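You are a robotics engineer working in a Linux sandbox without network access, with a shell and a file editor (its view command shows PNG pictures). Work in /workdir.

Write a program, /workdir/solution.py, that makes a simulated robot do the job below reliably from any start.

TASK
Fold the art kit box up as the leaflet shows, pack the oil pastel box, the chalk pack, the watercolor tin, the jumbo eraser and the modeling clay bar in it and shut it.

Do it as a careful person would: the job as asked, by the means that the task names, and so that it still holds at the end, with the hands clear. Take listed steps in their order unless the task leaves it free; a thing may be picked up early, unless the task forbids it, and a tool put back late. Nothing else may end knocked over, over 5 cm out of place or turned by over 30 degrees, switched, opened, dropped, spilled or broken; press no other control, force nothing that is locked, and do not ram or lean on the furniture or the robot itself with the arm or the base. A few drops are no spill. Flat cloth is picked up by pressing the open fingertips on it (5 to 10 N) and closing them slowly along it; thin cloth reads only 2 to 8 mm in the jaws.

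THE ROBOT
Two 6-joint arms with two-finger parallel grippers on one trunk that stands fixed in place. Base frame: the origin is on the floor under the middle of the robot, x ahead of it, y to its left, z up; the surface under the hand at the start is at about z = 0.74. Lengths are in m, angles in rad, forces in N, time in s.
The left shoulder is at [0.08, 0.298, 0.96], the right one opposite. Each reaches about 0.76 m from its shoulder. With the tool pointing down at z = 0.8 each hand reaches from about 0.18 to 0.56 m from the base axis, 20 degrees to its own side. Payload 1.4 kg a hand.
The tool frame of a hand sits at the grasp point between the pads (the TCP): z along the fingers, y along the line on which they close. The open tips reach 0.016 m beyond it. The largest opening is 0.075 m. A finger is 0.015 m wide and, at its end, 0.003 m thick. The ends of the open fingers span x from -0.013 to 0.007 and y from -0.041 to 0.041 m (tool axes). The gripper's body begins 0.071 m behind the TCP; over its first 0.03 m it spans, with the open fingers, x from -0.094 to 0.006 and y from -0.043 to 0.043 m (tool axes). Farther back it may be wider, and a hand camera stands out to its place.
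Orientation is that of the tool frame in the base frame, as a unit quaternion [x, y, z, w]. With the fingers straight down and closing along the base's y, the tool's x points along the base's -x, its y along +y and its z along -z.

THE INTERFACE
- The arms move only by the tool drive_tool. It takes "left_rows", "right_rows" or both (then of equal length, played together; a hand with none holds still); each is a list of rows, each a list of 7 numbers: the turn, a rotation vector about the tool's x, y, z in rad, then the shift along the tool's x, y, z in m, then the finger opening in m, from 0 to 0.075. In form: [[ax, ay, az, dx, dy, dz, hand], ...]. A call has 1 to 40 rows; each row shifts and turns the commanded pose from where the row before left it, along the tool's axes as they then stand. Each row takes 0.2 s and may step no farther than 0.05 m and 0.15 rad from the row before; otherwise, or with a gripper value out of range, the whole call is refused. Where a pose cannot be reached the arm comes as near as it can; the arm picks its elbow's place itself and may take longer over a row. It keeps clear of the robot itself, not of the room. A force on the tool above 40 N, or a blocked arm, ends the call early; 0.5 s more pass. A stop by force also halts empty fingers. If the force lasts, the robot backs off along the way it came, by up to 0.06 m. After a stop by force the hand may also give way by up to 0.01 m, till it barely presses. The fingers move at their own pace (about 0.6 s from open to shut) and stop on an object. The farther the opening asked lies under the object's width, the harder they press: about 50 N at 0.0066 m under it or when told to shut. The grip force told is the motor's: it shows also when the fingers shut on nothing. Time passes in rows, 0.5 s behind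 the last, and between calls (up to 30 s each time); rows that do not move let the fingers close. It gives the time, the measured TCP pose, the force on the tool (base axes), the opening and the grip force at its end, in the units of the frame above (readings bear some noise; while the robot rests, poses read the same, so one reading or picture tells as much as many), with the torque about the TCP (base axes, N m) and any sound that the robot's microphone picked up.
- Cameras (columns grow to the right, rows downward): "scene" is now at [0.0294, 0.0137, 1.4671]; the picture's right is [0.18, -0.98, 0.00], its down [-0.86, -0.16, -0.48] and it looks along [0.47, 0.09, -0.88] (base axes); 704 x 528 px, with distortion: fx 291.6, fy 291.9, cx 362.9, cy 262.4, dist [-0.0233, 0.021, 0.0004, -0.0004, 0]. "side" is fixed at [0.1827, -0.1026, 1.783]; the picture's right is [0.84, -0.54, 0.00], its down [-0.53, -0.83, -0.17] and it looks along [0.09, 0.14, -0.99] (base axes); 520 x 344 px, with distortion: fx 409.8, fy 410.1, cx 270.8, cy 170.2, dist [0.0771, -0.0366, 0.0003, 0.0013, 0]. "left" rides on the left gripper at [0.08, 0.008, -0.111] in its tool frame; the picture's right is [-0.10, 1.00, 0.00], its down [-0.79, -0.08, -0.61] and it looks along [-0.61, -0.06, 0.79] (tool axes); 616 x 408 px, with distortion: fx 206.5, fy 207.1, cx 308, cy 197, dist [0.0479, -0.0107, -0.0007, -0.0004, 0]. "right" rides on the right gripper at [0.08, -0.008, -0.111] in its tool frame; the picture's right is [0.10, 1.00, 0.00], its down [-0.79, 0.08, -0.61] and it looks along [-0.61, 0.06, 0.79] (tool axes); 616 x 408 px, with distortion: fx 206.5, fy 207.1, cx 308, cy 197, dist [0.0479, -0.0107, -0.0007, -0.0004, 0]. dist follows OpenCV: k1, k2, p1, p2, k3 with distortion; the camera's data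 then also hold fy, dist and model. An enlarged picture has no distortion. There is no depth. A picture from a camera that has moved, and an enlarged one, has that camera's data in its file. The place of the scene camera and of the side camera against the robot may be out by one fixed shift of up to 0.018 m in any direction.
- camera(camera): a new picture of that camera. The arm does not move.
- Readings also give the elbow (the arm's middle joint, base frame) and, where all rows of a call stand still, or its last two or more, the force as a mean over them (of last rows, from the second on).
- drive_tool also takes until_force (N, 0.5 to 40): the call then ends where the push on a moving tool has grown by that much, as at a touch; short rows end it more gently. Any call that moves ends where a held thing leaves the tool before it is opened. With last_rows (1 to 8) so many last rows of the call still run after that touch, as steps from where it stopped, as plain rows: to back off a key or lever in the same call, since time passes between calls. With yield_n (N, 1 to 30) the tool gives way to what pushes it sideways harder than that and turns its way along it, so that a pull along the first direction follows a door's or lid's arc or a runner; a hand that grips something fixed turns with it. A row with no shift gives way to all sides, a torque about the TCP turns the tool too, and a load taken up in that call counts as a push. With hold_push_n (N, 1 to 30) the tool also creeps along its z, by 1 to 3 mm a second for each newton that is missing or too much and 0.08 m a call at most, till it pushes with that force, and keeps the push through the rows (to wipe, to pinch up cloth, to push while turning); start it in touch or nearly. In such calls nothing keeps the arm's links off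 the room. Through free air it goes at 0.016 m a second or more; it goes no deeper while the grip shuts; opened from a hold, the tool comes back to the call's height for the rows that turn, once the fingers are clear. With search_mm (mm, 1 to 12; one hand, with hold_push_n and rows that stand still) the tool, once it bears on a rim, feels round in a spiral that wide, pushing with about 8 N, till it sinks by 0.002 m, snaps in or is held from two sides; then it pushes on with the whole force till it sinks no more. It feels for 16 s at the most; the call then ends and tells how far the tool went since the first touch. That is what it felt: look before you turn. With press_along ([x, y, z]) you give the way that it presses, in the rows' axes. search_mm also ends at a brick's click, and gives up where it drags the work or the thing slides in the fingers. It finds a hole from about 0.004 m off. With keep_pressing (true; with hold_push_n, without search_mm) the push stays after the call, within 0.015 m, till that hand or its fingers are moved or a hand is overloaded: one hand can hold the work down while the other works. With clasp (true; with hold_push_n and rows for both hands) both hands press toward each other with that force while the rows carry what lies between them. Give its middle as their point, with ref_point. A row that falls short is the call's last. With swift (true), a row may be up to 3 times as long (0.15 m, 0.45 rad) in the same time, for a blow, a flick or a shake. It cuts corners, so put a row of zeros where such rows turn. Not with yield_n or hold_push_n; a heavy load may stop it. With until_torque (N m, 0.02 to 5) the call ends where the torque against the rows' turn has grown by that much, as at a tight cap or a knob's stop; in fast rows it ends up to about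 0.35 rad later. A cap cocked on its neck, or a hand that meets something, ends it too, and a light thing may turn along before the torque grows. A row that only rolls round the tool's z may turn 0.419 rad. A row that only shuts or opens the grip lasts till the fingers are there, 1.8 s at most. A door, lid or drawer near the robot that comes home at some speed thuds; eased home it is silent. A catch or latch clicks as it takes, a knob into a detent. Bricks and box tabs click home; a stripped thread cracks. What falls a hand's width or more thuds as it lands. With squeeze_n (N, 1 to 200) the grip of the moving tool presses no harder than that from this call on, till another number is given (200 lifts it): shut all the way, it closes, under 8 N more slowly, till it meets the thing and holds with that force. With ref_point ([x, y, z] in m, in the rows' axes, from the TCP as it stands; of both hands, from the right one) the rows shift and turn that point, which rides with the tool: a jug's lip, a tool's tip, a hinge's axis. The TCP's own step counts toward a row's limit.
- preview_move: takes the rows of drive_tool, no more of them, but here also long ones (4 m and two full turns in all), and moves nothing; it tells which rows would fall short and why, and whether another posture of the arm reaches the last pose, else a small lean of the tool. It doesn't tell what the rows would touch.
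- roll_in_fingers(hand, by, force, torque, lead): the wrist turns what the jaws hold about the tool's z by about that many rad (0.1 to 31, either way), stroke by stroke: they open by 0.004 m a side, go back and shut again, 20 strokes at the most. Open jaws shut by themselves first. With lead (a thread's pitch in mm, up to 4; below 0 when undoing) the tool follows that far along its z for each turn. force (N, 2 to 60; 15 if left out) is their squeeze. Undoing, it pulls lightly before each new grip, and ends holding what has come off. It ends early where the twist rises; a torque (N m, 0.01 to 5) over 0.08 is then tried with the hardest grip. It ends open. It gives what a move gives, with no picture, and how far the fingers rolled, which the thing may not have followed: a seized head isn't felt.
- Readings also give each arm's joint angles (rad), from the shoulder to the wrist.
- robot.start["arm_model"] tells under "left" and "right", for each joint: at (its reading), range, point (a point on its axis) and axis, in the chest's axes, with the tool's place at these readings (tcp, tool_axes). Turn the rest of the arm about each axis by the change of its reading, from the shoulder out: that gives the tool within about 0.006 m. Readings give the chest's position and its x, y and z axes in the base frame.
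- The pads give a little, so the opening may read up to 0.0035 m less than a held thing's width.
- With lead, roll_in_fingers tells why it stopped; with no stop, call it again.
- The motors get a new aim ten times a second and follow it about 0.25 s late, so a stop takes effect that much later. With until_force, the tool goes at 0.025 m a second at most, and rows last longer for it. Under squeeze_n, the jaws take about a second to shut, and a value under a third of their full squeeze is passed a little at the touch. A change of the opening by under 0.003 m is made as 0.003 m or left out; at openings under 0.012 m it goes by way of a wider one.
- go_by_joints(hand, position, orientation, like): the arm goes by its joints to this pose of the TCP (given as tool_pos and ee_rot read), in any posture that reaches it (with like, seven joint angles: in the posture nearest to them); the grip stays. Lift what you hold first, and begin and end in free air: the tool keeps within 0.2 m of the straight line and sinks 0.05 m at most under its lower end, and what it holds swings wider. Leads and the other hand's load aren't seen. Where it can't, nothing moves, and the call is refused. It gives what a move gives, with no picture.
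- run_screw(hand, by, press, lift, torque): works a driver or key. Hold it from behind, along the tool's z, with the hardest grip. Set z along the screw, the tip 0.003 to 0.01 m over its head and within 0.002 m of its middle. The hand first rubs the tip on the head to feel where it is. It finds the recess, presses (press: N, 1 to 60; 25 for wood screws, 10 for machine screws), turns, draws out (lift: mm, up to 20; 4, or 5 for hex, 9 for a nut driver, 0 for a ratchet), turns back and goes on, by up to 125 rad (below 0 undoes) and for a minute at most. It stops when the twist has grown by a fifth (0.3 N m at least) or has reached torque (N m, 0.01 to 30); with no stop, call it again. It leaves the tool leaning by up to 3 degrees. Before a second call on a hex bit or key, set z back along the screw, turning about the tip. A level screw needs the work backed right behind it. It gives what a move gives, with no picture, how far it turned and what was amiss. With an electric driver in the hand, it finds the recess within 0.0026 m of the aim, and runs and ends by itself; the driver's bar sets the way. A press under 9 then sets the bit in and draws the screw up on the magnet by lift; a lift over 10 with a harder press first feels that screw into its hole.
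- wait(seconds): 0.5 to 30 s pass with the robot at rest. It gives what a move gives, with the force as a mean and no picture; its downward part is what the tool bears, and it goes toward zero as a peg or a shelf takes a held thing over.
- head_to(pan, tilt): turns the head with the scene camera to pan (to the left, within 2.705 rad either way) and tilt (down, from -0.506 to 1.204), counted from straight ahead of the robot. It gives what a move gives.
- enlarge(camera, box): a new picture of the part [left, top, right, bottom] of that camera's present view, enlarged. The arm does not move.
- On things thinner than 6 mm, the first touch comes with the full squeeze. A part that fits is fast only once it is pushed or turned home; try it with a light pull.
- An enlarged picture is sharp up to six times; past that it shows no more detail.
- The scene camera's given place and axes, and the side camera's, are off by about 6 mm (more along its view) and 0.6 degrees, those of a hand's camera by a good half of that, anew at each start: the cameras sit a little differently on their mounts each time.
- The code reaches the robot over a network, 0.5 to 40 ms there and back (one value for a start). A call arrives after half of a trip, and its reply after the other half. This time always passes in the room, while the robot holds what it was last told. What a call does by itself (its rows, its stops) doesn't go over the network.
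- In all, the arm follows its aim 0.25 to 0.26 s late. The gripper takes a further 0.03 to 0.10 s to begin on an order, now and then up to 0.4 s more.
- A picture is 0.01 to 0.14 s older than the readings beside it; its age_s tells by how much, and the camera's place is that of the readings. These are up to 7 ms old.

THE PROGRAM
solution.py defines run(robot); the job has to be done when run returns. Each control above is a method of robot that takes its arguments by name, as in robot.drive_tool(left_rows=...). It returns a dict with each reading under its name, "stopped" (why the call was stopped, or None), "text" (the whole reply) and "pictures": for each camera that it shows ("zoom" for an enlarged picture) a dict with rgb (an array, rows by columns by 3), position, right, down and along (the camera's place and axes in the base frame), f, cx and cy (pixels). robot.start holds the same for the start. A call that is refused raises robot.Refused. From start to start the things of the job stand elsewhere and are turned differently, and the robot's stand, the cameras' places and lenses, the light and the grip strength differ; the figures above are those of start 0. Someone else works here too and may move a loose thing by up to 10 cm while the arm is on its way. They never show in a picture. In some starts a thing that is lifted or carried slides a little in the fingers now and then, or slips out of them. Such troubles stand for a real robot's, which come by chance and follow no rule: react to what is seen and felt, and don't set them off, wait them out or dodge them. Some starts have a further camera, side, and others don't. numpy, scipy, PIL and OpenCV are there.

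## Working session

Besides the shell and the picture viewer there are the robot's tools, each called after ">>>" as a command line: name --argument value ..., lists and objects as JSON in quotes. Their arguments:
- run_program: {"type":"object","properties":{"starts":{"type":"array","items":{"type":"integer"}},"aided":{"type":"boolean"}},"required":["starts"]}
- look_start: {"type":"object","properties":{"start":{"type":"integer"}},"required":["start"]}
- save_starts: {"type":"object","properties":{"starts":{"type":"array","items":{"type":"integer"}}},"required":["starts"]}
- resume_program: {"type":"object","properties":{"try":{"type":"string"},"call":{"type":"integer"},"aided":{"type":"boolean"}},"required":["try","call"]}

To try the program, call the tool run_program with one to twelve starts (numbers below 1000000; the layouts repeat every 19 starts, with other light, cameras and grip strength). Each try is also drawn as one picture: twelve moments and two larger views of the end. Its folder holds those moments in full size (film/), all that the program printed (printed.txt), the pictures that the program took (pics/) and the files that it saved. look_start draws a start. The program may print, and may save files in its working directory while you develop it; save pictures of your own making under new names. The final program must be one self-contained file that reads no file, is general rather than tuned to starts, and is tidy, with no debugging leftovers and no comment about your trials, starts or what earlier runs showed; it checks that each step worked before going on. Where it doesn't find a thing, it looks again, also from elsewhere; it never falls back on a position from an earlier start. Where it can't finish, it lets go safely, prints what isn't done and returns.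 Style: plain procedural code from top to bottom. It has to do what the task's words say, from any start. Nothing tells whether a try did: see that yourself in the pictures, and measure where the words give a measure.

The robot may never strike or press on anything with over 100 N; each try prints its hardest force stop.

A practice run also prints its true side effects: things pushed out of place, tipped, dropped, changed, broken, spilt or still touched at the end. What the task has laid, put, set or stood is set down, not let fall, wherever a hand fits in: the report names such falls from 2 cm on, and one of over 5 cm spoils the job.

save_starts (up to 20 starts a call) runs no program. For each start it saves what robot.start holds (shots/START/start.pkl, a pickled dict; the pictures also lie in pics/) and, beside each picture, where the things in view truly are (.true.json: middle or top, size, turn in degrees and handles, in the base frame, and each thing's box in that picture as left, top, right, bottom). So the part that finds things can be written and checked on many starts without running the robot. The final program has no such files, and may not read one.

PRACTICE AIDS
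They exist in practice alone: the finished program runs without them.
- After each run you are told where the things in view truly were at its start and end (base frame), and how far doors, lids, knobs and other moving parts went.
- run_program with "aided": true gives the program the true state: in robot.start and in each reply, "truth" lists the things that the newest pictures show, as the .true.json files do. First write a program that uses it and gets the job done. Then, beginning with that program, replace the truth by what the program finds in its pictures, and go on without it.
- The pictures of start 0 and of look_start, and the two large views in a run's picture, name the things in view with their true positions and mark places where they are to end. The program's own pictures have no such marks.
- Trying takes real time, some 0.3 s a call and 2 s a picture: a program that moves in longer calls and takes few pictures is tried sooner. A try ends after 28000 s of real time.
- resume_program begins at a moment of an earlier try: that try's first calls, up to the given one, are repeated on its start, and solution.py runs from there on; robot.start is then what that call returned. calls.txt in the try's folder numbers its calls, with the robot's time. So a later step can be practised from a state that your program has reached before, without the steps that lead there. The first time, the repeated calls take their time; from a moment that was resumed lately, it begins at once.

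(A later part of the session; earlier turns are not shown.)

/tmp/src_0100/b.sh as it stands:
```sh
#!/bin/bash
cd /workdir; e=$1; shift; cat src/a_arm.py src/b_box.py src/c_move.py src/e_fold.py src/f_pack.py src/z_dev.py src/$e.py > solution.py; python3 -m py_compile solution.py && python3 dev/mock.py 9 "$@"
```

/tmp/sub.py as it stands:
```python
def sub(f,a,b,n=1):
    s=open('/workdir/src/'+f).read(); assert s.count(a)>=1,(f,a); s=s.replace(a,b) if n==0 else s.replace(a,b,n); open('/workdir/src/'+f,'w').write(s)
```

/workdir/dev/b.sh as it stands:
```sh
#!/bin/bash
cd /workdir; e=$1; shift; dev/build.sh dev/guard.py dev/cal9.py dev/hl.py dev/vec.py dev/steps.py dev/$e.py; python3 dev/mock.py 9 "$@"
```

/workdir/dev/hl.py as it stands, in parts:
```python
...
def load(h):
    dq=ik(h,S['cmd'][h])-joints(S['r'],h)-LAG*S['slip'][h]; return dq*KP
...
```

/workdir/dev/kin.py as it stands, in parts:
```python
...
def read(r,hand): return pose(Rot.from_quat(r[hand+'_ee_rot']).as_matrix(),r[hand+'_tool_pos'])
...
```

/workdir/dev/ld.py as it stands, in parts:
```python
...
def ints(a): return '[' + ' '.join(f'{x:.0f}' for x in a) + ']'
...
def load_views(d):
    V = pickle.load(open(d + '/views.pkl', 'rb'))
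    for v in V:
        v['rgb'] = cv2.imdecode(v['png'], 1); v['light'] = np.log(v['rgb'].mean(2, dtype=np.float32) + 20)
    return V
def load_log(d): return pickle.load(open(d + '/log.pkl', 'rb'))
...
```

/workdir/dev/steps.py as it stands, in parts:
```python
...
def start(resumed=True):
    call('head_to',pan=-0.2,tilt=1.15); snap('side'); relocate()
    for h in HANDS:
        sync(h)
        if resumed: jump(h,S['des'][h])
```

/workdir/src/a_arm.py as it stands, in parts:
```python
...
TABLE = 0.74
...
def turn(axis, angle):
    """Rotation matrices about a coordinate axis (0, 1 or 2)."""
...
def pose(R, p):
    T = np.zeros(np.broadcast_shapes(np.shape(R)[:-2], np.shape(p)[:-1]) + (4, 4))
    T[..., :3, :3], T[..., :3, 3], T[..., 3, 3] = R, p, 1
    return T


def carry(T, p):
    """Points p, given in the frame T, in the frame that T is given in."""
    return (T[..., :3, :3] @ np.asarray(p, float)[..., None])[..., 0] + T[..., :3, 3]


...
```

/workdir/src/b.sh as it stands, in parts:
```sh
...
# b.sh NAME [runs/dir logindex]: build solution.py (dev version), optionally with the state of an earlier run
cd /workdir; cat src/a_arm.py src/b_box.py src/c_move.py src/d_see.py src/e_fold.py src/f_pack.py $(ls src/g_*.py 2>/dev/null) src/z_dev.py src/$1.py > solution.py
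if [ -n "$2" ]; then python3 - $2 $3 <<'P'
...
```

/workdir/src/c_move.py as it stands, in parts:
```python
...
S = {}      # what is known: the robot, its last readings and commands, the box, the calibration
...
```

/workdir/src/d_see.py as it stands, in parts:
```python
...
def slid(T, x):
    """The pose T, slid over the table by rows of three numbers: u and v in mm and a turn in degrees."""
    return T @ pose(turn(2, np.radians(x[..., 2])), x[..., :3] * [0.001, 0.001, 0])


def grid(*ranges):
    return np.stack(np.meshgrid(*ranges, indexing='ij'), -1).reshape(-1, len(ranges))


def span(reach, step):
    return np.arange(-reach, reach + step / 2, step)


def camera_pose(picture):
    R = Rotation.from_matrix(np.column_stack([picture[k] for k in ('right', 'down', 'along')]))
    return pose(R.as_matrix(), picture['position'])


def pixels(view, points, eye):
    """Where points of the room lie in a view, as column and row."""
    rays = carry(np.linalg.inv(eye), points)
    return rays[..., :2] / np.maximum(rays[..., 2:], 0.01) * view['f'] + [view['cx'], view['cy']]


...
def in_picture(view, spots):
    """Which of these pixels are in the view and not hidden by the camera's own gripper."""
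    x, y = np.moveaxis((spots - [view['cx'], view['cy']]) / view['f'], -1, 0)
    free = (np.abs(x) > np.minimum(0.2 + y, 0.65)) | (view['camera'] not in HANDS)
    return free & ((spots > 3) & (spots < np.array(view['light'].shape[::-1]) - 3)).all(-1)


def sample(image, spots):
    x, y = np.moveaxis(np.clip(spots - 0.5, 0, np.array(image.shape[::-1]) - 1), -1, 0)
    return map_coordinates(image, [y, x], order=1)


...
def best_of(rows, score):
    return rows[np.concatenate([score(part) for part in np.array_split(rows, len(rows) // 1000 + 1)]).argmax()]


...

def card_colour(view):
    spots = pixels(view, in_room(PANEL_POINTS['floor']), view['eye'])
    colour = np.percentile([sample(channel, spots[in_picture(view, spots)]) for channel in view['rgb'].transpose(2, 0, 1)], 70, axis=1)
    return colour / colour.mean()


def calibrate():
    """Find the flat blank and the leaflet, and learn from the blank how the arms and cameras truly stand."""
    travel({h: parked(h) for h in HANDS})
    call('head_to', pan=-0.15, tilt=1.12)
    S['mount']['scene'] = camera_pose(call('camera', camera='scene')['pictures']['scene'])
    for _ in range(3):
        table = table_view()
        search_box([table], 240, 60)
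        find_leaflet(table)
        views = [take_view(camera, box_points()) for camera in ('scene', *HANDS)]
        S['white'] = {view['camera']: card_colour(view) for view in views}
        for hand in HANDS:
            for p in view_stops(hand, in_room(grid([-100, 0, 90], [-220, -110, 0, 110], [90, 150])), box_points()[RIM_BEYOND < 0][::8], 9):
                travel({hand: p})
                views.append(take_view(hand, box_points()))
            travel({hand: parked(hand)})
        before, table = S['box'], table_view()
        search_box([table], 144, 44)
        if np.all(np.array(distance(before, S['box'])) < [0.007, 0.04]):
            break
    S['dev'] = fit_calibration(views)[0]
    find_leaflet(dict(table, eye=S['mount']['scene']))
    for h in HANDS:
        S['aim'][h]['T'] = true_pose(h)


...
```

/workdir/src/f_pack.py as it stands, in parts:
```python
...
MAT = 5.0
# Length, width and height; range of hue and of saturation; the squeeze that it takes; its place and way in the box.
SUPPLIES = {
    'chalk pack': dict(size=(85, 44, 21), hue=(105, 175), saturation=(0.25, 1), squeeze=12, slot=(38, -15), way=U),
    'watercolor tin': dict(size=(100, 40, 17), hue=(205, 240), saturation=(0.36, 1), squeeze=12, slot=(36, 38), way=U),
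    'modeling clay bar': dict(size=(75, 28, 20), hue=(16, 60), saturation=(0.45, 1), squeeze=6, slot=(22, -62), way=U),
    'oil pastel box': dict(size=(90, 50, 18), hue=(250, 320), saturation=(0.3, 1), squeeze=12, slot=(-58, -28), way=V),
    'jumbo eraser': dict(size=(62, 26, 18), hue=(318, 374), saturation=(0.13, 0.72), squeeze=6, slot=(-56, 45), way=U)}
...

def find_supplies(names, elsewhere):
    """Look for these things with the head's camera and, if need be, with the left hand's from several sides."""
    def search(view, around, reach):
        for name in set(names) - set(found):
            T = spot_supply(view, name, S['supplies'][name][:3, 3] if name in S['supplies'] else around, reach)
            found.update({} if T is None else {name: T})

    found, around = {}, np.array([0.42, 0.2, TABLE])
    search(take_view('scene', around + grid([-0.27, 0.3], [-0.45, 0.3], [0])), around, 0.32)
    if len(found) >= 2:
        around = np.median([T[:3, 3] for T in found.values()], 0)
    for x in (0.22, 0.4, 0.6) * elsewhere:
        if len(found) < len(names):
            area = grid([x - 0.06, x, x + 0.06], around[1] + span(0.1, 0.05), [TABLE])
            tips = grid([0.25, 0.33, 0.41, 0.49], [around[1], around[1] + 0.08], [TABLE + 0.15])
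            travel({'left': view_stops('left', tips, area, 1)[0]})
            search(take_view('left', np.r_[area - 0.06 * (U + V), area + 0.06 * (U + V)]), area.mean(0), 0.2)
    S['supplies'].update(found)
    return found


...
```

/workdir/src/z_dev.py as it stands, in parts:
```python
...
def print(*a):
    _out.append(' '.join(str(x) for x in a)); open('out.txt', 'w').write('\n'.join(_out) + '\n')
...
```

View /tmp/m.png

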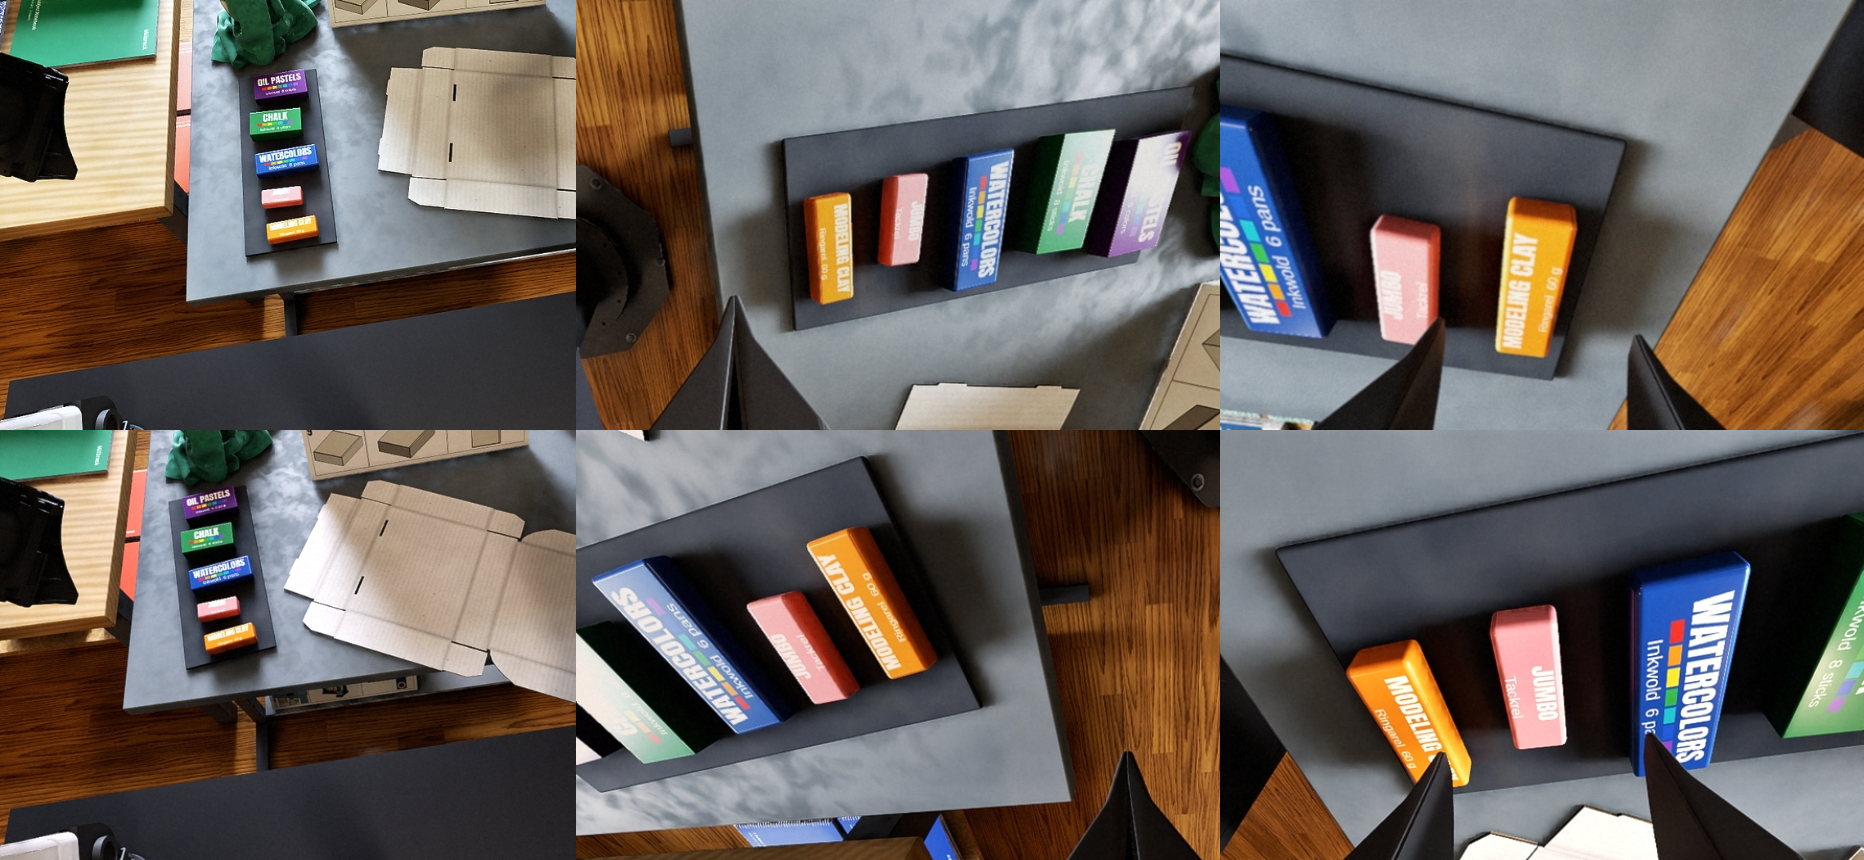

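```bash
cd /workdir; cat > dev/itemset.py <<'E'
"""views with the true poses of the supplies in them"""
exec(open('/workdir/dev/ld.py').read())
import json
def shots():
    out=[]
    for d in sorted(glob.glob('/workdir/shots/*'),key=lambda d:int(d.split('/')[-1])):
        st=pickle.load(open(d+'/start.pkl','rb')); D={}
        for f in glob.glob(d+'/pics/*.true.json'):
            T=json.load(open(f)); T=T if isinstance(T,list) else T.get('things',T)
            D|={t['name']:t for t in T}
        for cam in ('scene','left'):
            p=st['pictures'][cam]; K=np.array([[p['f'],0,p['cx']],[0,p['fy'],p['cy']],[0,0,1]]); K2=K.copy(); K2[1,1]=p['f']; K2[:2]*=2
            m=cv2.initUndistortRectifyMap(K,np.array(p['dist'],float),None,K2,tuple(2*np.array(p['rgb'].shape[1::-1])),cv2.CV_32FC1)
            rgb=cv2.remap(p['rgb'],*m,cv2.INTER_CUBIC)
            out.append(dict(rgb=rgb,light=np.log(rgb.mean(2,dtype=np.float32)+20),f=K2[0,0],cx=K2[0,2],cy=K2[1,2],eye=camera_pose(p),camera=cam,tag=f"s{d.split('/')[-1]}{cam[0]}",white=None,
                true={n:pose(turn(2,np.radians(t['yaw'])),t['centre']) for n,t in D.items() if n in SUPPLIES}))
    return out
def from_run(d,first=0,most=99):
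    L=load_log(d); W=load_views(d); D={}; St=L[-1]['S']; out=[]; byl={v['log']:v for v in W}
    for i,e in enumerate(L):
        D|={t['name']:t for t in e['r'].get('truth') or []}
        if i in byl and i>=first:
            v=byl[i]; out.append(dict(v,tag=f"{d.split('/')[-1]}:{i}{v['camera'][0]}",white=St['white'][v['camera']],true={n:St['gauge']@pose(turn(2,np.radians(t['yaw'])),t['centre']) for n,t in D.items() if n in SUPPLIES}))
    return out[:most]
def top_points(n,T):
    l,w,h=np.array(SUPPLIES[n]['size'])/1000; return carry(T,grid(np.linspace(-.4,.4,15)*l,np.linspace(-.35,.35,7)*w,[h/2]))
E
cat > /tmp/t13.py <<'E'
exec(open('/workdir/dev/itemset.py').read())
A=shots()
for d in ('093_start4','093_start6','093_start15','093_start18'): A+=from_run('/workdir/runs/'+d,46,26)
A+=from_run('/workdir/runs/091_start9',94,14)
pickle.dump(A,open('/tmp/items.pkl','wb'))
print({(v['tag'].split(':')[0],v['camera'][0]):v['white'].round(2).tolist() for v in A if v['white'] is not None})
R={n:[] for n in SUPPLIES}
for v in A:
    hsv=cv2.cvtColor(v['rgb'].astype(np.float32),cv2.COLOR_RGB2HSV)
    for n,T in v['true'].items():
        sp=pixels(v,top_points(n,T),v['eye'])
        if not in_picture(v,sp).all(): continue
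        p=hsv[sp[:,1].astype(int),sp[:,0].astype(int)]; mid=np.mean(SUPPLIES[n]['hue']); dh=(p[:,0]-mid+180)%360-180
        ok=(np.abs(dh)<40)&(p[:,1]>0.12)&(p[:,2]>30)
        if ok.mean()>0.45: R[n].append([mid+np.median(dh[ok]),100*np.median(p[ok,1]),np.median(p[ok,2])])
for n,r in R.items(): print(n,len(r),[ints(x) for x in np.percentile(r,[0,5,50,95,100],axis=0).T])
E
python3 /tmp/t13.py
```

```text
{('093_start4', 's'): [1.04, 1.0, 0.96], ('093_start4', 'r'): [1.09, 1.0, 0.91], ('093_start4', 'l'): [1.08, 1.01, 0.91], ('093_start6', 's'): [1.1, 1.01, 0.89], ('093_start6', 'r'): [1.08, 1.02, 0.9], ('093_start6', 'l'): [1.13, 1.02, 0.85], ('093_start15', 's'): [1.1, 1.02, 0.89], ('093_start15', 'l'): [1.14, 1.02, 0.85], ('093_start15', 'r'): [1.15, 1.01, 0.83], ('093_start18', 's'): [1.11, 1.0, 0.89], ('093_start18', 'l'): [1.16, 1.0, 0.84], ('093_start18', 'r'): [1.13, 1.0, 0.87], ('091_start9', 'r'): [1.09, 1.01, 0.91], ('091_start9', 's'): [1.06, 1.02, 0.91], ('091_start9', 'l'): [1.13, 0.99, 0.88]}
chalk pack 74 ['[119 120 129 145 150]', '[24 34 51 71 74]', '[81 88 124 186 196]']
watercolor tin 106 ['[213 216 221 225 226]', '[15 32 50 73 78]', '[78 89 154 215 228]']
modeling clay bar 105 ['[16 22 30 41 46]', '[22 35 63 86 93]', '[40 110 220 253 254]']
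oil pastel box 68 ['[268 270 283 306 315]', '[30 36 63 80 93]', '[57 65 92 133 148]']
jumbo eraser 97 ['[346 349 361 370 381]', '[13 18 32 53 55]', '[36 82 233 254 255]']
```

```bash
cd /workdir; python3 - <<'E'
exec(open('/tmp/sub.py').read())
s=open('src/f_pack.py').read()
a=s.index('# Length, width and height; range'); b=s.index('def find_supplies')
s=s[:a]+'''# Length, width and height; hue and its leeway; least saturation; the squeeze that it takes; its place and way in the box.
SUPPLIES = {
    'chalk pack': dict(size=(85, 44, 21), hue=(130, 45), saturation=0.12, squeeze=12, slot=(38, -15), way=U),
    'watercolor tin': dict(size=(100, 40, 17), hue=(222, 22), saturation=0.24, squeeze=12, slot=(36, 38), way=U),
    'modeling clay bar': dict(size=(75, 28, 20), hue=(32, 24), saturation=0.36, squeeze=6, slot=(22, -62), way=U),
    'oil pastel box': dict(size=(90, 50, 18), hue=(288, 48), saturation=0.15, squeeze=12, slot=(-58, -28), way=V),
    'jumbo eraser': dict(size=(62, 26, 18), hue=(356, 24), saturation=0.1, squeeze=6, slot=(-56, 45), way=U)}


def likeness(view, name):
    """How much each pixel looks like a thing's colour, or like white print or glare on it."""
    def disc(mm):
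        return cv2.getStructuringElement(cv2.MORPH_ELLIPSE, (int(mm * view['scale']) | 1,) * 2)

    hue, saturation, value = cv2.split(cv2.cvtColor(view['rgb'].astype(np.float32), cv2.COLOR_RGB2HSV))
    middle, leeway = SUPPLIES[name]['hue']
    like = np.prod(np.clip([3 - 3 * np.abs((hue - middle + 180) % 360 - 180) / leeway,
                            (saturation - SUPPLIES[name]['saturation']) / 0.1, (saturation * value - 12) / 12], 0, 1), 0)
    like = cv2.morphologyEx(like, cv2.MORPH_OPEN, disc(1.5))
    pale = np.clip((value * (1 - saturation) - 130) / 60, 0, 0.7)
    return cv2.morphologyEx(np.maximum(like, np.minimum(pale, cv2.dilate(like, disc(12)))), cv2.MORPH_CLOSE, disc(5))


def spot_supply(view, name, around, reach):
    """The pose (x along its length) of the patch of this thing's colour and shape near a point of the room, or None."""
    half = np.array(SUPPLIES[name]['size']) / 2000
    origin = pose(np.eye(3), [*around[:2], TABLE + MAT / 1000 + half[2]])
    like = likeness(view, name)
    sharp, soft, wide = (cv2.GaussianBlur(like, (0, 0), mm * view['scale']) for mm in (1.2, 6, 25))
    ends, sides = ([(s, t) for s in (-1, 1) for t in (-0.7, -0.25, 0.25, 0.7)] @ np.eye(2)[k] for k in ([0, 1], [1, 0]))
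    rim, out = np.r_[ends, sides] * half[:2], np.trunc(np.r_[ends, sides])
    points = np.concatenate([np.c_[rim + mm / 1000 * out, np.full(16, z)]
                             for mm, z in ((-9, half[2]), (-2.5, half[2]), (2.5, half[2]), (2.5, -half[2]))])

    def seen(image, rows, points):
        spots = pixels(view, carry(slid(origin, rows)[:, None], points), view['eye'])
        return sample(image, spots) * ((spots > 0) & (spots < image.shape[::-1])).all(-1)

    def fit(rows):
        like = seen(sharp, rows, points).reshape(-1, 4, 4, 4)
        steps = like[:, :2].mean((1, 3)) - like[:, 2:].min(1).mean(2)
        return (steps.mean(1) + np.minimum(steps.min(1), 0.5)) / 1.5 - np.hypot(rows[:, 0], rows[:, 1]) / 2000

    rows = grid(span(1000 * reach, 5), span(1000 * reach, 5), [0])
    rows = rows[np.argsort(seen(wide - soft, rows, [half * Z])[:, 0])[:150]]
    row = best_of((rows[:, None] + grid([0], [0], span(85, 10))).reshape(-1, 3), fit)
    for step in (3, 1):
        row = best_of(row + step * grid(*[span(3, 1)] * 3), fit)
    S['fit'] = fit(row[None])[0] + np.hypot(*row[:2]) / 2000
    return slid(origin, row) if S['fit'] > 0.5 else None


'''+s[b:]
open('src/f_pack.py','w').write(s)
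s=open('src/d_see.py').read()
a=s.index('def card_colour'); b=s.index('def calibrate')
s=s[:a]+s[b:]; s=s.replace("        S['white'] = {view['camera']: card_colour(view) for view in views}\n","")
open('src/d_see.py','w').write(s)
E
sed -i "s/white=St\['white'\]\[v\['camera'\]\]/white=None/" dev/itemset.py
cat > /tmp/t14.py <<'E'
exec(open('/workdir/dev/itemset.py').read())
A=pickle.load(open('/tmp/items.pkl','rb'))[int(sys.argv[1])::2]; R=[]; t0=time.time(); n_=0
for v in A:
    if len(v['true'])<3: continue
    near=v['camera']!='scene'
    for n,T in v['true'].items():
        sp=pixels(v,top_points(n,T),v['eye']); ray=carry(np.linalg.inv(v['eye']),T[:3,3]); 
        vis=in_picture(v,sp).all() and ray[2]>0.05 and (v['eye'][2,3]-0.76)/np.linalg.norm(ray)>0.55
        if near and not vis: continue
        if v['tag'][0]=='s': v['scale']=v['f']/np.linalg.norm(ray)/1000
        around,reach=(T[:3,3]+[0.02,-0.02,0],0.13) if near else (np.array([0.42,0.2,0.74]) if T[1,3]>0 else T[:3,3]+0.02,0.32)
        P=spot_supply(v,n,around,reach); n_+=1
        e=(np.linalg.inv(T)@P) if P is not None else None
        R.append((v['tag'],n,vis,S['fit'],None if e is None else np.r_[e[:2,3]*1000,(np.degrees(np.arctan2(e[1,0],e[0,0]))+90)%180-90]))
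pickle.dump(R,open(f'/tmp/R{sys.argv[1]}.pkl','wb')); print('s per call',(time.time()-t0)/n_)
E
cat > /tmp/t15.py <<'E'
import pickle,numpy as np
R=pickle.load(open('/tmp/R0.pkl','rb'))+pickle.load(open('/tmp/R1.pkl','rb'))
for kind in ('s','0'):
  for cam in ('s','lr'):
    for n in sorted({r[1] for r in R}):
        r=[x for x in R if x[1]==n and x[0][0]==kind and x[0][-1] in cam]
        good=[x for x in r if x[4] is not None and np.hypot(*x[4][:2])<(45 if kind=='s' else 25)]; false=[x for x in r if x[4] is not None and not any(x is g for g in good)]; miss=[x for x in r if x[4] is None and x[2]]
        if good: print(kind,cam,n[:6],len(good),'fit',np.percentile([g[3] for g in good],[0,10,50]).round(2),'err90',np.percentile(np.abs([g[4] for g in good]),90,axis=0).round(0),'FALSE',[(x[0][-8:],round(float(x[3]),2)) for x in false][:4],len(false),'miss',[(x[0][-8:],round(float(x[3]),2)) for x in miss][:4],len(miss))
E
export OMP_NUM_THREADS=1; python3 /tmp/t14.py 0 & python3 /tmp/t14.py 1; wait; python3 /tmp/t15.py
```

```text
s per call 0.07519992483340628
s per call 0.0880355449547445
s s chalk  15 fit [0.55 0.59 0.7 ] err90 [23. 25. 35.] FALSE [('s2s', 0.83)] 1 miss [('s10s', 0.48), ('s11s', 0.48), ('s18s', 0.48)] 3
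s s jumbo  7 fit [0.61 0.62 0.79] err90 [ 9. 30. 24.] FALSE [('s0s', 0.78), ('s1s', 0.77), ('s3s', 0.84), ('s4s', 0.76)] 12 miss [] 0
s s modeli 11 fit [0.57 0.61 0.85] err90 [13. 24. 12.] FALSE [('s0s', 0.72), ('s2s', 0.58), ('s3s', 0.7), ('s5s', 0.72)] 8 miss [] 0
s s oil pa 16 fit [0.53 0.57 0.7 ] err90 [15. 30. 25.] FALSE [] 0 miss [('s5s', 0.46), ('s10s', 0.46), ('s12s', 0.45)] 3
s s waterc 18 fit [0.58 0.6  0.62] err90 [13. 26. 26.] FALSE [] 0 miss [('s3s', 0.4)] 1
s lr chalk  6 fit [0.54 0.65 0.81] err90 [19. 14. 28.] FALSE [] 0 miss [('s13l', 0.21)] 1
s lr jumbo  14 fit [0.55 0.57 0.77] err90 [16. 21. 27.] FALSE [('s16l', 0.67)] 1 miss [] 0
s lr modeli 14 fit [0.5 0.6 0.8] err90 [14. 20. 12.] FALSE [] 0 miss [('s12l', 0.47)] 1
s lr oil pa 3 fit [0.59 0.61 0.66] err90 [23. 25.  4.] FALSE [] 0 miss [('s3l', 0.48), ('s10l', 0.35), ('s17l', 0.29)] 3
s lr waterc 10 fit [0.53 0.58 0.75] err90 [17. 19. 21.] FALSE [] 0 miss [] 0
0 s chalk  41 fit [0.6  0.84 0.96] err90 [3. 3. 7.] FALSE [('rt15:46s', 0.84), ('rt15:75s', 0.56), ('rt18:69s', 0.56), ('rt9:119s', 0.7)] 8 miss [] 0
0 s jumbo  24 fit [0.6  0.8  0.95] err90 [7. 3. 9.] FALSE [('art4:46s', 0.76), ('art4:48s', 0.75), ('art4:69s', 0.77), ('art4:71s', 0.79)] 22 miss [] 0
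0 s modeli 33 fit [0.56 0.72 0.92] err90 [5. 4. 9.] FALSE [('rt15:46s', 0.78), ('rt18:69s', 0.79), ('art9:96s', 0.72), ('rt9:119s', 0.72)] 14 miss [] 0
0 s oil pa 39 fit [0.5  0.54 0.68] err90 [ 5. 10. 21.] FALSE [('rt15:46s', 0.94)] 1 miss [('rt6:111s', 0.5)] 1
0 s waterc 45 fit [0.63 0.64 0.81] err90 [ 4.  4. 13.] FALSE [('rt15:46s', 0.75)] 1 miss [('rt15:75s', 0.17), ('rt15:88s', 0.17), ('rt15:54s', 0.2)] 3
0 lr chalk  12 fit [0.68 0.68 0.95] err90 [7. 4. 6.] FALSE [('rt15:53l', 0.7), ('rt18:53l', 0.71), ('rt18:83l', 0.62), ('rt18:68l', 0.66)] 4 miss [] 0
0 lr jumbo  21 fit [0.71 0.78 0.91] err90 [ 5.  7. 12.] FALSE [] 0 miss [] 0
0 lr modeli 13 fit [0.52 0.75 0.9 ] err90 [5. 4. 4.] FALSE [('art6:58r', 0.87), ('rt18:56l', 0.71), ('art6:65l', 0.75), ('rt15:67r', 0.5)] 4 miss [] 0
0 lr oil pa 5 fit [0.74 0.77 0.93] err90 [4. 8. 2.] FALSE [] 0 miss [('rt15:72l', 0.44), ('rt15:51l', 0.2), ('rt15:87l', 0.25)] 3
0 lr waterc 27 fit [0.59 0.7  0.81] err90 [7. 6. 8.] FALSE [] 0 miss [] 0
```

```bash
cd /workdir; wc -l src/*.py; cat src/b.sh; cat src/f_pack.py
```

```text
   171 src/a_arm.py
    97 src/b_box.py
   314 src/c_move.py
   352 src/d_see.py
   407 src/e_fold.py
   252 src/f_pack.py
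    79 src/g_main.py
     5 src/x1.py
    14 src/x10.py
     3 src/x11.py
     5 src/x2.py
    32 src/x3.py
    36 src/x4.py
    12 src/x5.py
     5 src/x6.py
    33 src/x7.py
     4 src/x8.py
    16 src/x9.py
   116 src/z_dev.py
  1953 total
#!/bin/bash
# b.sh NAME [runs/dir logindex]: build solution.py (dev version), optionally with the state of an earlier run
cd /workdir; cat src/a_arm.py src/b_box.py src/c_move.py src/d_see.py src/e_fold.py src/f_pack.py $(ls src/g_*.py 2>/dev/null) src/z_dev.py src/$1.py > solution.py
if [ -n "$2" ]; then python3 - $2 $3 <<'P'
import sys, pickle, base64, zlib
e = pickle.load(open(sys.argv[1] + '/log.pkl', 'rb'))[int(sys.argv[2])]
s = open('solution.py').read().replace('RESUME = None', 'RESUME = ' + repr(base64.b64encode(zlib.compress(pickle.dumps((e['S'], e['TRUE']))))))
open('solution.py', 'w').write(s)
P
python3 dev/at.py $2 $3; fi
python3 -m pyflakes solution.py 2>/dev/null | grep -v redefinition; python3 -m py_compile solution.py


# ---------------------------------------------------------------- sliding things over the table

def drag(spots, shift, push):
    """Press the shut fingers on one of these spots and draw what lies under them along by `shift` (box frame)."""
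    ways, cloud = [], box_cloud(S['angles'])
    for hand in HANDS:
        options = holds(hand, spots, -push * Z, cloud)
        for k in range(0, len(options['cost']), len(options['cost']) // 120 + 1):
            spot, R = options['spot'][k] + S['floor'][hand] * Z, options['R'][k]
            pull = push * (0.4 * unit(shift) - Z)
            ways.append((options['cost'][k], hand, dict(
                near=[stop(spot + 14 * Z, R)], land=[stop(spot + z * Z, R) for z in (9, 6.5, 4, 1.5, -1)],
                pull=[stop(spot, R, force=-push * Z), stop(spot, R, force=pull), stop(spot + shift, R, force=pull)],
                leave=[stop(spot + shift, R, force=-push * Z), stop(spot + shift, R), stop(spot + shift + 15 * Z, R)])))
    _, hand, way, _ = reachable(ways)[0]
    print('plan drag', hand, ints(in_box(carry(way['near'][0]['T'], TIP))), ints(shift), (S['box'][:3, :3].T @ way['near'][0]['T'][:3, [0, 2]]).T.round(2).tolist())
    travel({hand: way['near'][0], OTHER[hand]: parked(OTHER[hand])})
    move(hand, *way['land'], *way['pull'], *way['leave'], step=8); st('dragged', [hand])


def carry_box(goal):
    """Take the box by a side wall and slide it to this place."""
    shifts = [between(S['box'], goal, t) @ np.linalg.inv(S['box']) for t in np.linspace(0, 1.08, 6)]

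    def stops(hand, side, along, v, slant):
        point = on_panel(side, ((SIDE_U + 29) * (1 if side == 'far' else -1), v)) + S['floor'][hand] * Z
        grip = stop(point, axes(swing(slant, -Z, -along), swing(slant, along, -Z)))
        way = [dict(grip, T=shift @ grip['T']) for shift in shifts]
        return dict(near=[raised(grip, 45, 40)], take=[raised(grip, 0, 40)] + [grip] * 4, slide=way,
                    leave=[raised(way[-1], 0, 30)] * 3 + [raised(way[-1], 45, 30)])

    def with_lid(cost, hand, stops, c):
        ends = np.array([c[0, 1], carry(np.linalg.inv(shifts[-1]), c[0, -2])])
        return cost + 200 * max(0.015 - (lid.query(ends)[0] - RADII).min(), 0)

    lid = box_cloud(S['angles'], names=('lid', 'flap', 'far wing', 'near wing'))
    ways = reachable([(abs(slant - 10) / 20 + abs(v) / 40, hand, stops(hand, side, along, v, slant))
                      for side in ('far', 'near') if S['angles'][side] > 70 for hand in HANDS
                      for along in (V, -V) for v in (-20, 0, 20) for slant in (-10, 0, 10, 20, 30)])
    _, hand, way, _ = min(ways, key=lambda way: with_lid(*way))
    print('plan carry', hand, ints(in_box(carry(way['near'][0]['T'], TIP))))
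    travel({hand: way['near'][0], OTHER[hand]: parked(OTHER[hand])})
    move(hand, *way['take'], *way['slide'], *way['leave'], step=15); st('left')


def has_wall():
    return max(S['angles']['far'], S['angles']['near']) > 70


def move_box(goal):
    if has_wall():
        carry_box(goal)
    else:
        drag([(u, v, CARD, np.hypot(u, v + 70) / 80) for u in (-40, 0) for v in (-70, -30, 10)], in_box(goal[:3, 3]), 8)
    S['box'] = goal


def place_costs(places, best):
    """How unfit these places (x, y, degrees) are for the box: off the best one, or too near the other things."""
    boxes = pose(turn(2, np.radians(places[:, 2])), places * [1, 1, 0] + TABLE * Z)
    rim = carry(frames_for(angle_row())[RIM_PANEL], RIM)[::3]
    points = carry(boxes[:, None], rim / 1000)
    costs = np.linalg.norm((places - best) / [0.025, 0.04, 10], axis=1) + 200 * np.maximum(0.015 - leaflet_gap(points).min(1), 0)
    if S['supplies']:
        mat = np.concatenate([carry(T, grid(span(0.07, 0.02), span(0.02, 0.02), [0])) for T in S['supplies'].values()])
        gaps = cKDTree(mat[:, :2]).query(points[:, rim[:, 2] < 40, :2], distance_upper_bound=0.05)[0].min(1)
        costs += 200 * np.maximum((0.03 if S['angles']['top'] < 25 else 0.015) - gaps, 0)
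    return boxes, costs


def best_plan(planner, names, best):
    """The plan for folding one of these creases, and the place where the box should lie for it."""
    here = S['box']
    now = np.array([*here[:2, 3], np.degrees(np.arctan2(here[1, 0], here[0, 0]))])
    places = np.r_[[now], grid(np.arange(max(0.33, S['first x'] - 0.09), 0.47, 0.0125), np.arange(-0.26, -0.06, 0.02),
                               np.arange(-36, 13, 4.) if has_wall() else now[2:])]
    boxes, costs = place_costs(places, best)
    costs[1:] += (1.5 if has_wall() else 5) + whim(len(costs) - 1) - S['failures']
    found, tried = (np.inf,), []
    for k in np.argsort(costs):
        if costs[k] + 1.5 > found[0] or len(tried) >= (10 if found[0] < np.inf else 40):
            break
        if k == 0 or all(np.abs((places[k] - other) / [0.02, 0.03, 7]).max() > 1 for other in tried):
            tried.append(places[k])
            S['box'] = boxes[k]
            for name in names:
                with suppress(Trouble):
                    plan = planner(name)
                    found = min(found, (costs[k] + plan['cost'], plan, boxes[k] if k else None), key=lambda f: f[0])
                    if plan['cost'] < 2.5:
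                        break
    S['box'] = here
    if len(found) == 1:
        raise NoPosture('no posture found')
    return found[1:]


# ---------------------------------------------------------------- packing

MAT = 5.0
# Length, width and height; hue and its leeway; least saturation; the squeeze that it takes; its place and way in the box.
SUPPLIES = {
    'chalk pack': dict(size=(85, 44, 21), hue=(130, 45), saturation=0.12, squeeze=12, slot=(38, -15), way=U),
    'watercolor tin': dict(size=(100, 40, 17), hue=(222, 22), saturation=0.24, squeeze=12, slot=(36, 38), way=U),
    'modeling clay bar': dict(size=(75, 28, 20), hue=(32, 24), saturation=0.36, squeeze=6, slot=(22, -62), way=U),
    'oil pastel box': dict(size=(90, 50, 18), hue=(288, 48), saturation=0.15, squeeze=12, slot=(-58, -28), way=V),
    'jumbo eraser': dict(size=(62, 26, 18), hue=(356, 24), saturation=0.1, squeeze=6, slot=(-56, 45), way=U)}


def likeness(view, name):
    """How much each pixel looks like a thing's colour, or like white print or glare on it."""
    def disc(mm):
        return cv2.getStructuringElement(cv2.MORPH_ELLIPSE, (int(mm * view['scale']) | 1,) * 2)

    hue, saturation, value = cv2.split(cv2.cvtColor(view['rgb'].astype(np.float32), cv2.COLOR_RGB2HSV))
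    middle, leeway = SUPPLIES[name]['hue']
    like = np.prod(np.clip([3 - 3 * np.abs((hue - middle + 180) % 360 - 180) / leeway,
                            (saturation - SUPPLIES[name]['saturation']) / 0.1, (saturation * value - 12) / 12], 0, 1), 0)
    like = cv2.morphologyEx(like, cv2.MORPH_OPEN, disc(1.5))
    pale = np.clip((value * (1 - saturation) - 130) / 60, 0, 0.7)
    return cv2.morphologyEx(np.maximum(like, np.minimum(pale, cv2.dilate(like, disc(12)))), cv2.MORPH_CLOSE, disc(5))


def spot_supply(view, name, around, reach):
    """The pose (x along its length) of the patch of this thing's colour and shape near a point of the room, or None."""
    half = np.array(SUPPLIES[name]['size']) / 2000
    origin = pose(np.eye(3), [*around[:2], TABLE + MAT / 1000 + half[2]])
    like = likeness(view, name)
    sharp, soft, wide = (cv2.GaussianBlur(like, (0, 0), mm * view['scale']) for mm in (1.2, 6, 25))
    ends, sides = ([(s, t) for s in (-1, 1) for t in (-0.7, -0.25, 0.25, 0.7)] @ np.eye(2)[k] for k in ([0, 1], [1, 0]))
    rim, out = np.r_[ends, sides] * half[:2], np.trunc(np.r_[ends, sides])
    points = np.concatenate([np.c_[rim + mm / 1000 * out, np.full(16, z)]
                             for mm, z in ((-9, half[2]), (-2.5, half[2]), (2.5, half[2]), (2.5, -half[2]))])

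    def seen(image, rows, points):
        spots = pixels(view, carry(slid(origin, rows)[:, None], points), view['eye'])
        return sample(image, spots) * ((spots > 0) & (spots < image.shape[::-1])).all(-1)

    def fit(rows):
        like = seen(sharp, rows, points).reshape(-1, 4, 4, 4)
        steps = like[:, :2].mean((1, 3)) - like[:, 2:].min(1).mean(2)
        return (steps.mean(1) + np.minimum(steps.min(1), 0.5)) / 1.5 - np.hypot(rows[:, 0], rows[:, 1]) / 2000

    rows = grid(span(1000 * reach, 5), span(1000 * reach, 5), [0])
    rows = rows[np.argsort(seen(wide - soft, rows, [half * Z])[:, 0])[:150]]
    row = best_of((rows[:, None] + grid([0], [0], span(85, 10))).reshape(-1, 3), fit)
    for step in (3, 1):
        row = best_of(row + step * grid(*[span(3, 1)] * 3), fit)
    S['fit'] = fit(row[None])[0] + np.hypot(*row[:2]) / 2000
    return slid(origin, row) if S['fit'] > 0.5 else None


def find_supplies(names, elsewhere):
    """Look for these things with the head's camera and, if need be, with the left hand's from several sides."""
    def search(view, around, reach):
        for name in set(names) - set(found):
            T = spot_supply(view, name, S['supplies'][name][:3, 3] if name in S['supplies'] else around, reach)
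            found.update({} if T is None else {name: T})

    found, around = {}, np.array([0.42, 0.2, TABLE])
    search(take_view('scene', around + grid([-0.27, 0.3], [-0.45, 0.3], [0])), around, 0.32)
    if len(found) >= 2:
        around = np.median([T[:3, 3] for T in found.values()], 0)
    for x in (0.22, 0.4, 0.6) * elsewhere:
        if len(found) < len(names):
            area = grid([x - 0.06, x, x + 0.06], around[1] + span(0.1, 0.05), [TABLE])
            tips = grid([0.25, 0.33, 0.41, 0.49], [around[1], around[1] + 0.08], [TABLE + 0.15])
            travel({'left': view_stops('left', tips, area, 1)[0]})
            search(take_view('left', np.r_[area - 0.06 * (U + V), area + 0.06 * (U + V)]), area.mean(0), 0.2)
    S['supplies'].update(found)
    return found


def lies_in_box(name):
    length, width, _ = SUPPLIES[name]['size']
    corners = in_box(carry(S['supplies'][name], grid([-length, length], [-width, width], [0]) / 2000))
    return np.all(np.abs(corners[:, :2]) < [SIDE_U + 2, FRONT_V + 2])


def packing_stops(hand, name, middle, length, slot, slant, lean):
    """Take a thing (its middle's place under it, the way of its length) across its width and set it on its slot."""
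    width = SUPPLIES[name]['size'][1]

    def at(foot, along, w, up=0, leaning=0, press=0):
        down = swing(leaning, swing(slant, -Z, -along), np.cross(Z, along))
        low = 4 + abs(np.sin(np.radians(leaning))) * width / 2
        return stop(foot + (low + up + S['floor'][hand]) * Z, axes(down, swing(slant, along, -Z)), w, -press * Z)

    place, wide = np.array([*SUPPLIES[name]['slot'], CARD]), min(width + 22, 75)
    over = [at(middle, length, 0, 66), at(place, slot, 0, 66)]
    q = np.linspace(*[joints_for(hand, p['T']) for p in over], 12)[1:-1]
    across = [dict(over[0], T=pose(turn(2, np.arctan2(*T[1::-1, 1]) - np.arctan2(*over[0]['T'][1::-1, 1]))
                                   @ over[0]['T'][:3, :3], [*T[:2, 3], over[0]['T'][2, 3]])) for T in tool_at(hand, q)]
    return dict(near=[at(middle, length, 75, 45, lean)], down=[at(middle, length, wide, 30, lean), at(middle, length, wide, 0, lean)],
                grip=[at(middle, length, 0, 0, lean)], lift=[at(middle, length, 0, 15, lean), over[0]],
                across=across + over[1:], lower=[at(place, slot, 0, 8)], land=[at(place, slot, 0, -2), at(place, slot, 0, -2, press=2)],
                leave=[at(place, slot, width + 5, -1)] * 4 + [at(place, slot, width + 5, 25), at(place, slot, width + 5, 66)])


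def packing_way(name):
    """The hand and its way for packing a thing; an awkward one only when drawing the thing nearer has failed."""
    T = np.linalg.inv(S['box']) @ S['supplies'][name]
    middle = T[:3, 3] * [1000, 1000, 0] + MAT * Z
    leans = np.degrees(np.arcsin(span(10, 5) / SUPPLIES[name]['size'][1]))
    cost, hand, way, _ = reachable([(slant / 30 + abs(lean) / 5 + (hand == 'right'), hand,
                                     packing_stops(hand, name, middle, a * T[:3, 0], b * SUPPLIES[name]['way'], slant, lean))
                                    for hand in HANDS for a in (1, -1) for b in (1, -1) for slant in (0, 10, 20, 28)
                                    for lean in leans])[0]
    print('way', name, hand, round(cost, 1))
    if cost > 2.5 + 2 * S['failures']:
        raise NoPosture(f'the {name} is hard to reach')
    return hand, way


def pack(name):
    """Go over a thing, look at it closely, take it and set it in the box."""
    hand, way = packing_way(name)
    for _ in range(3):
        if distance(S['aim'][hand]['T'], way['near'][0]['T'])[0] > 0.01:
            travel({hand: way['near'][0], OTHER[hand]: parked(OTHER[hand])})
        before = S['supplies'][name]
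        T = spot_supply(take_view(hand, carry(before, grid([-0.08, 0.07], [-0.1, 0.1], [0]))), name, before[:3, 3], 0.13)
        if T is None:
            raise Trouble(f'the {name} is not where it was')
        S['supplies'][name] = T
        print('seen', name, ints(1000 * (T - before)[:2, 3]), item_error(name))
        hand, way = packing_way(name)
        if np.all(np.array(distance(S['aim'][hand]['T'], way['near'][0]['T'])) < [0.02, 0.25]):
            break
    print('plan', name, hand, (S['box'][:3, :3].T @ way['land'][0]['T'][:3, [0, 2]]).T.round(2).tolist())
    move(hand, *way['near'], *way['down'], step=10); st('down', [hand])
    move(hand, *way['grip'], rest=7, squeeze_n=SUPPLIES[name]['squeeze']); st('grip', [hand])
    if abs(1000 * S['reading'][hand + '_gripper_width'] - SUPPLIES[name]['size'][1]) > 10:
        raise Trouble(f'no hold on the {name}')
    move(hand, *way['lift'], *way['across'], *way['lower'], holding=True, step=20); st('over', [hand])
    move(hand, *way['land'], holding=True, step=3); st('land', [hand])
    if S['reading'][hand + '_gripper_width'] < 0.012:
        raise Trouble(f'the {name} has slipped out')
    move(hand, *way['leave'], step=12, squeeze_n=200)
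    S['supplies'][name] = S['box'] @ pose(axes(Z, SUPPLIES[name]['way']), np.array([*SUPPLIES[name]['slot'], CARD]) / 1000)
    S['packed'].add(name)


def draw_in(name):
    """Draw a thing that lies too far off, or too near the stand, toward the middle of the left hand's reach."""
    T = S['supplies'][name]
    way = T[:3, 1] * np.sign(T[0, 1] * (0.4 - T[0, 3])) @ S['box'][:3, :3]
    top = in_box(T[:3, 3]) * [1, 1, 0] + (MAT + SUPPLIES[name]['size'][2]) * Z
    drag([(*(top + d * SUPPLIES[name]['size'][1] * way), d) for d in (0, 0.25)],
         np.clip(1000 * abs(T[0, 3] - 0.4) - 110, 50, 120) * way, 5)
```

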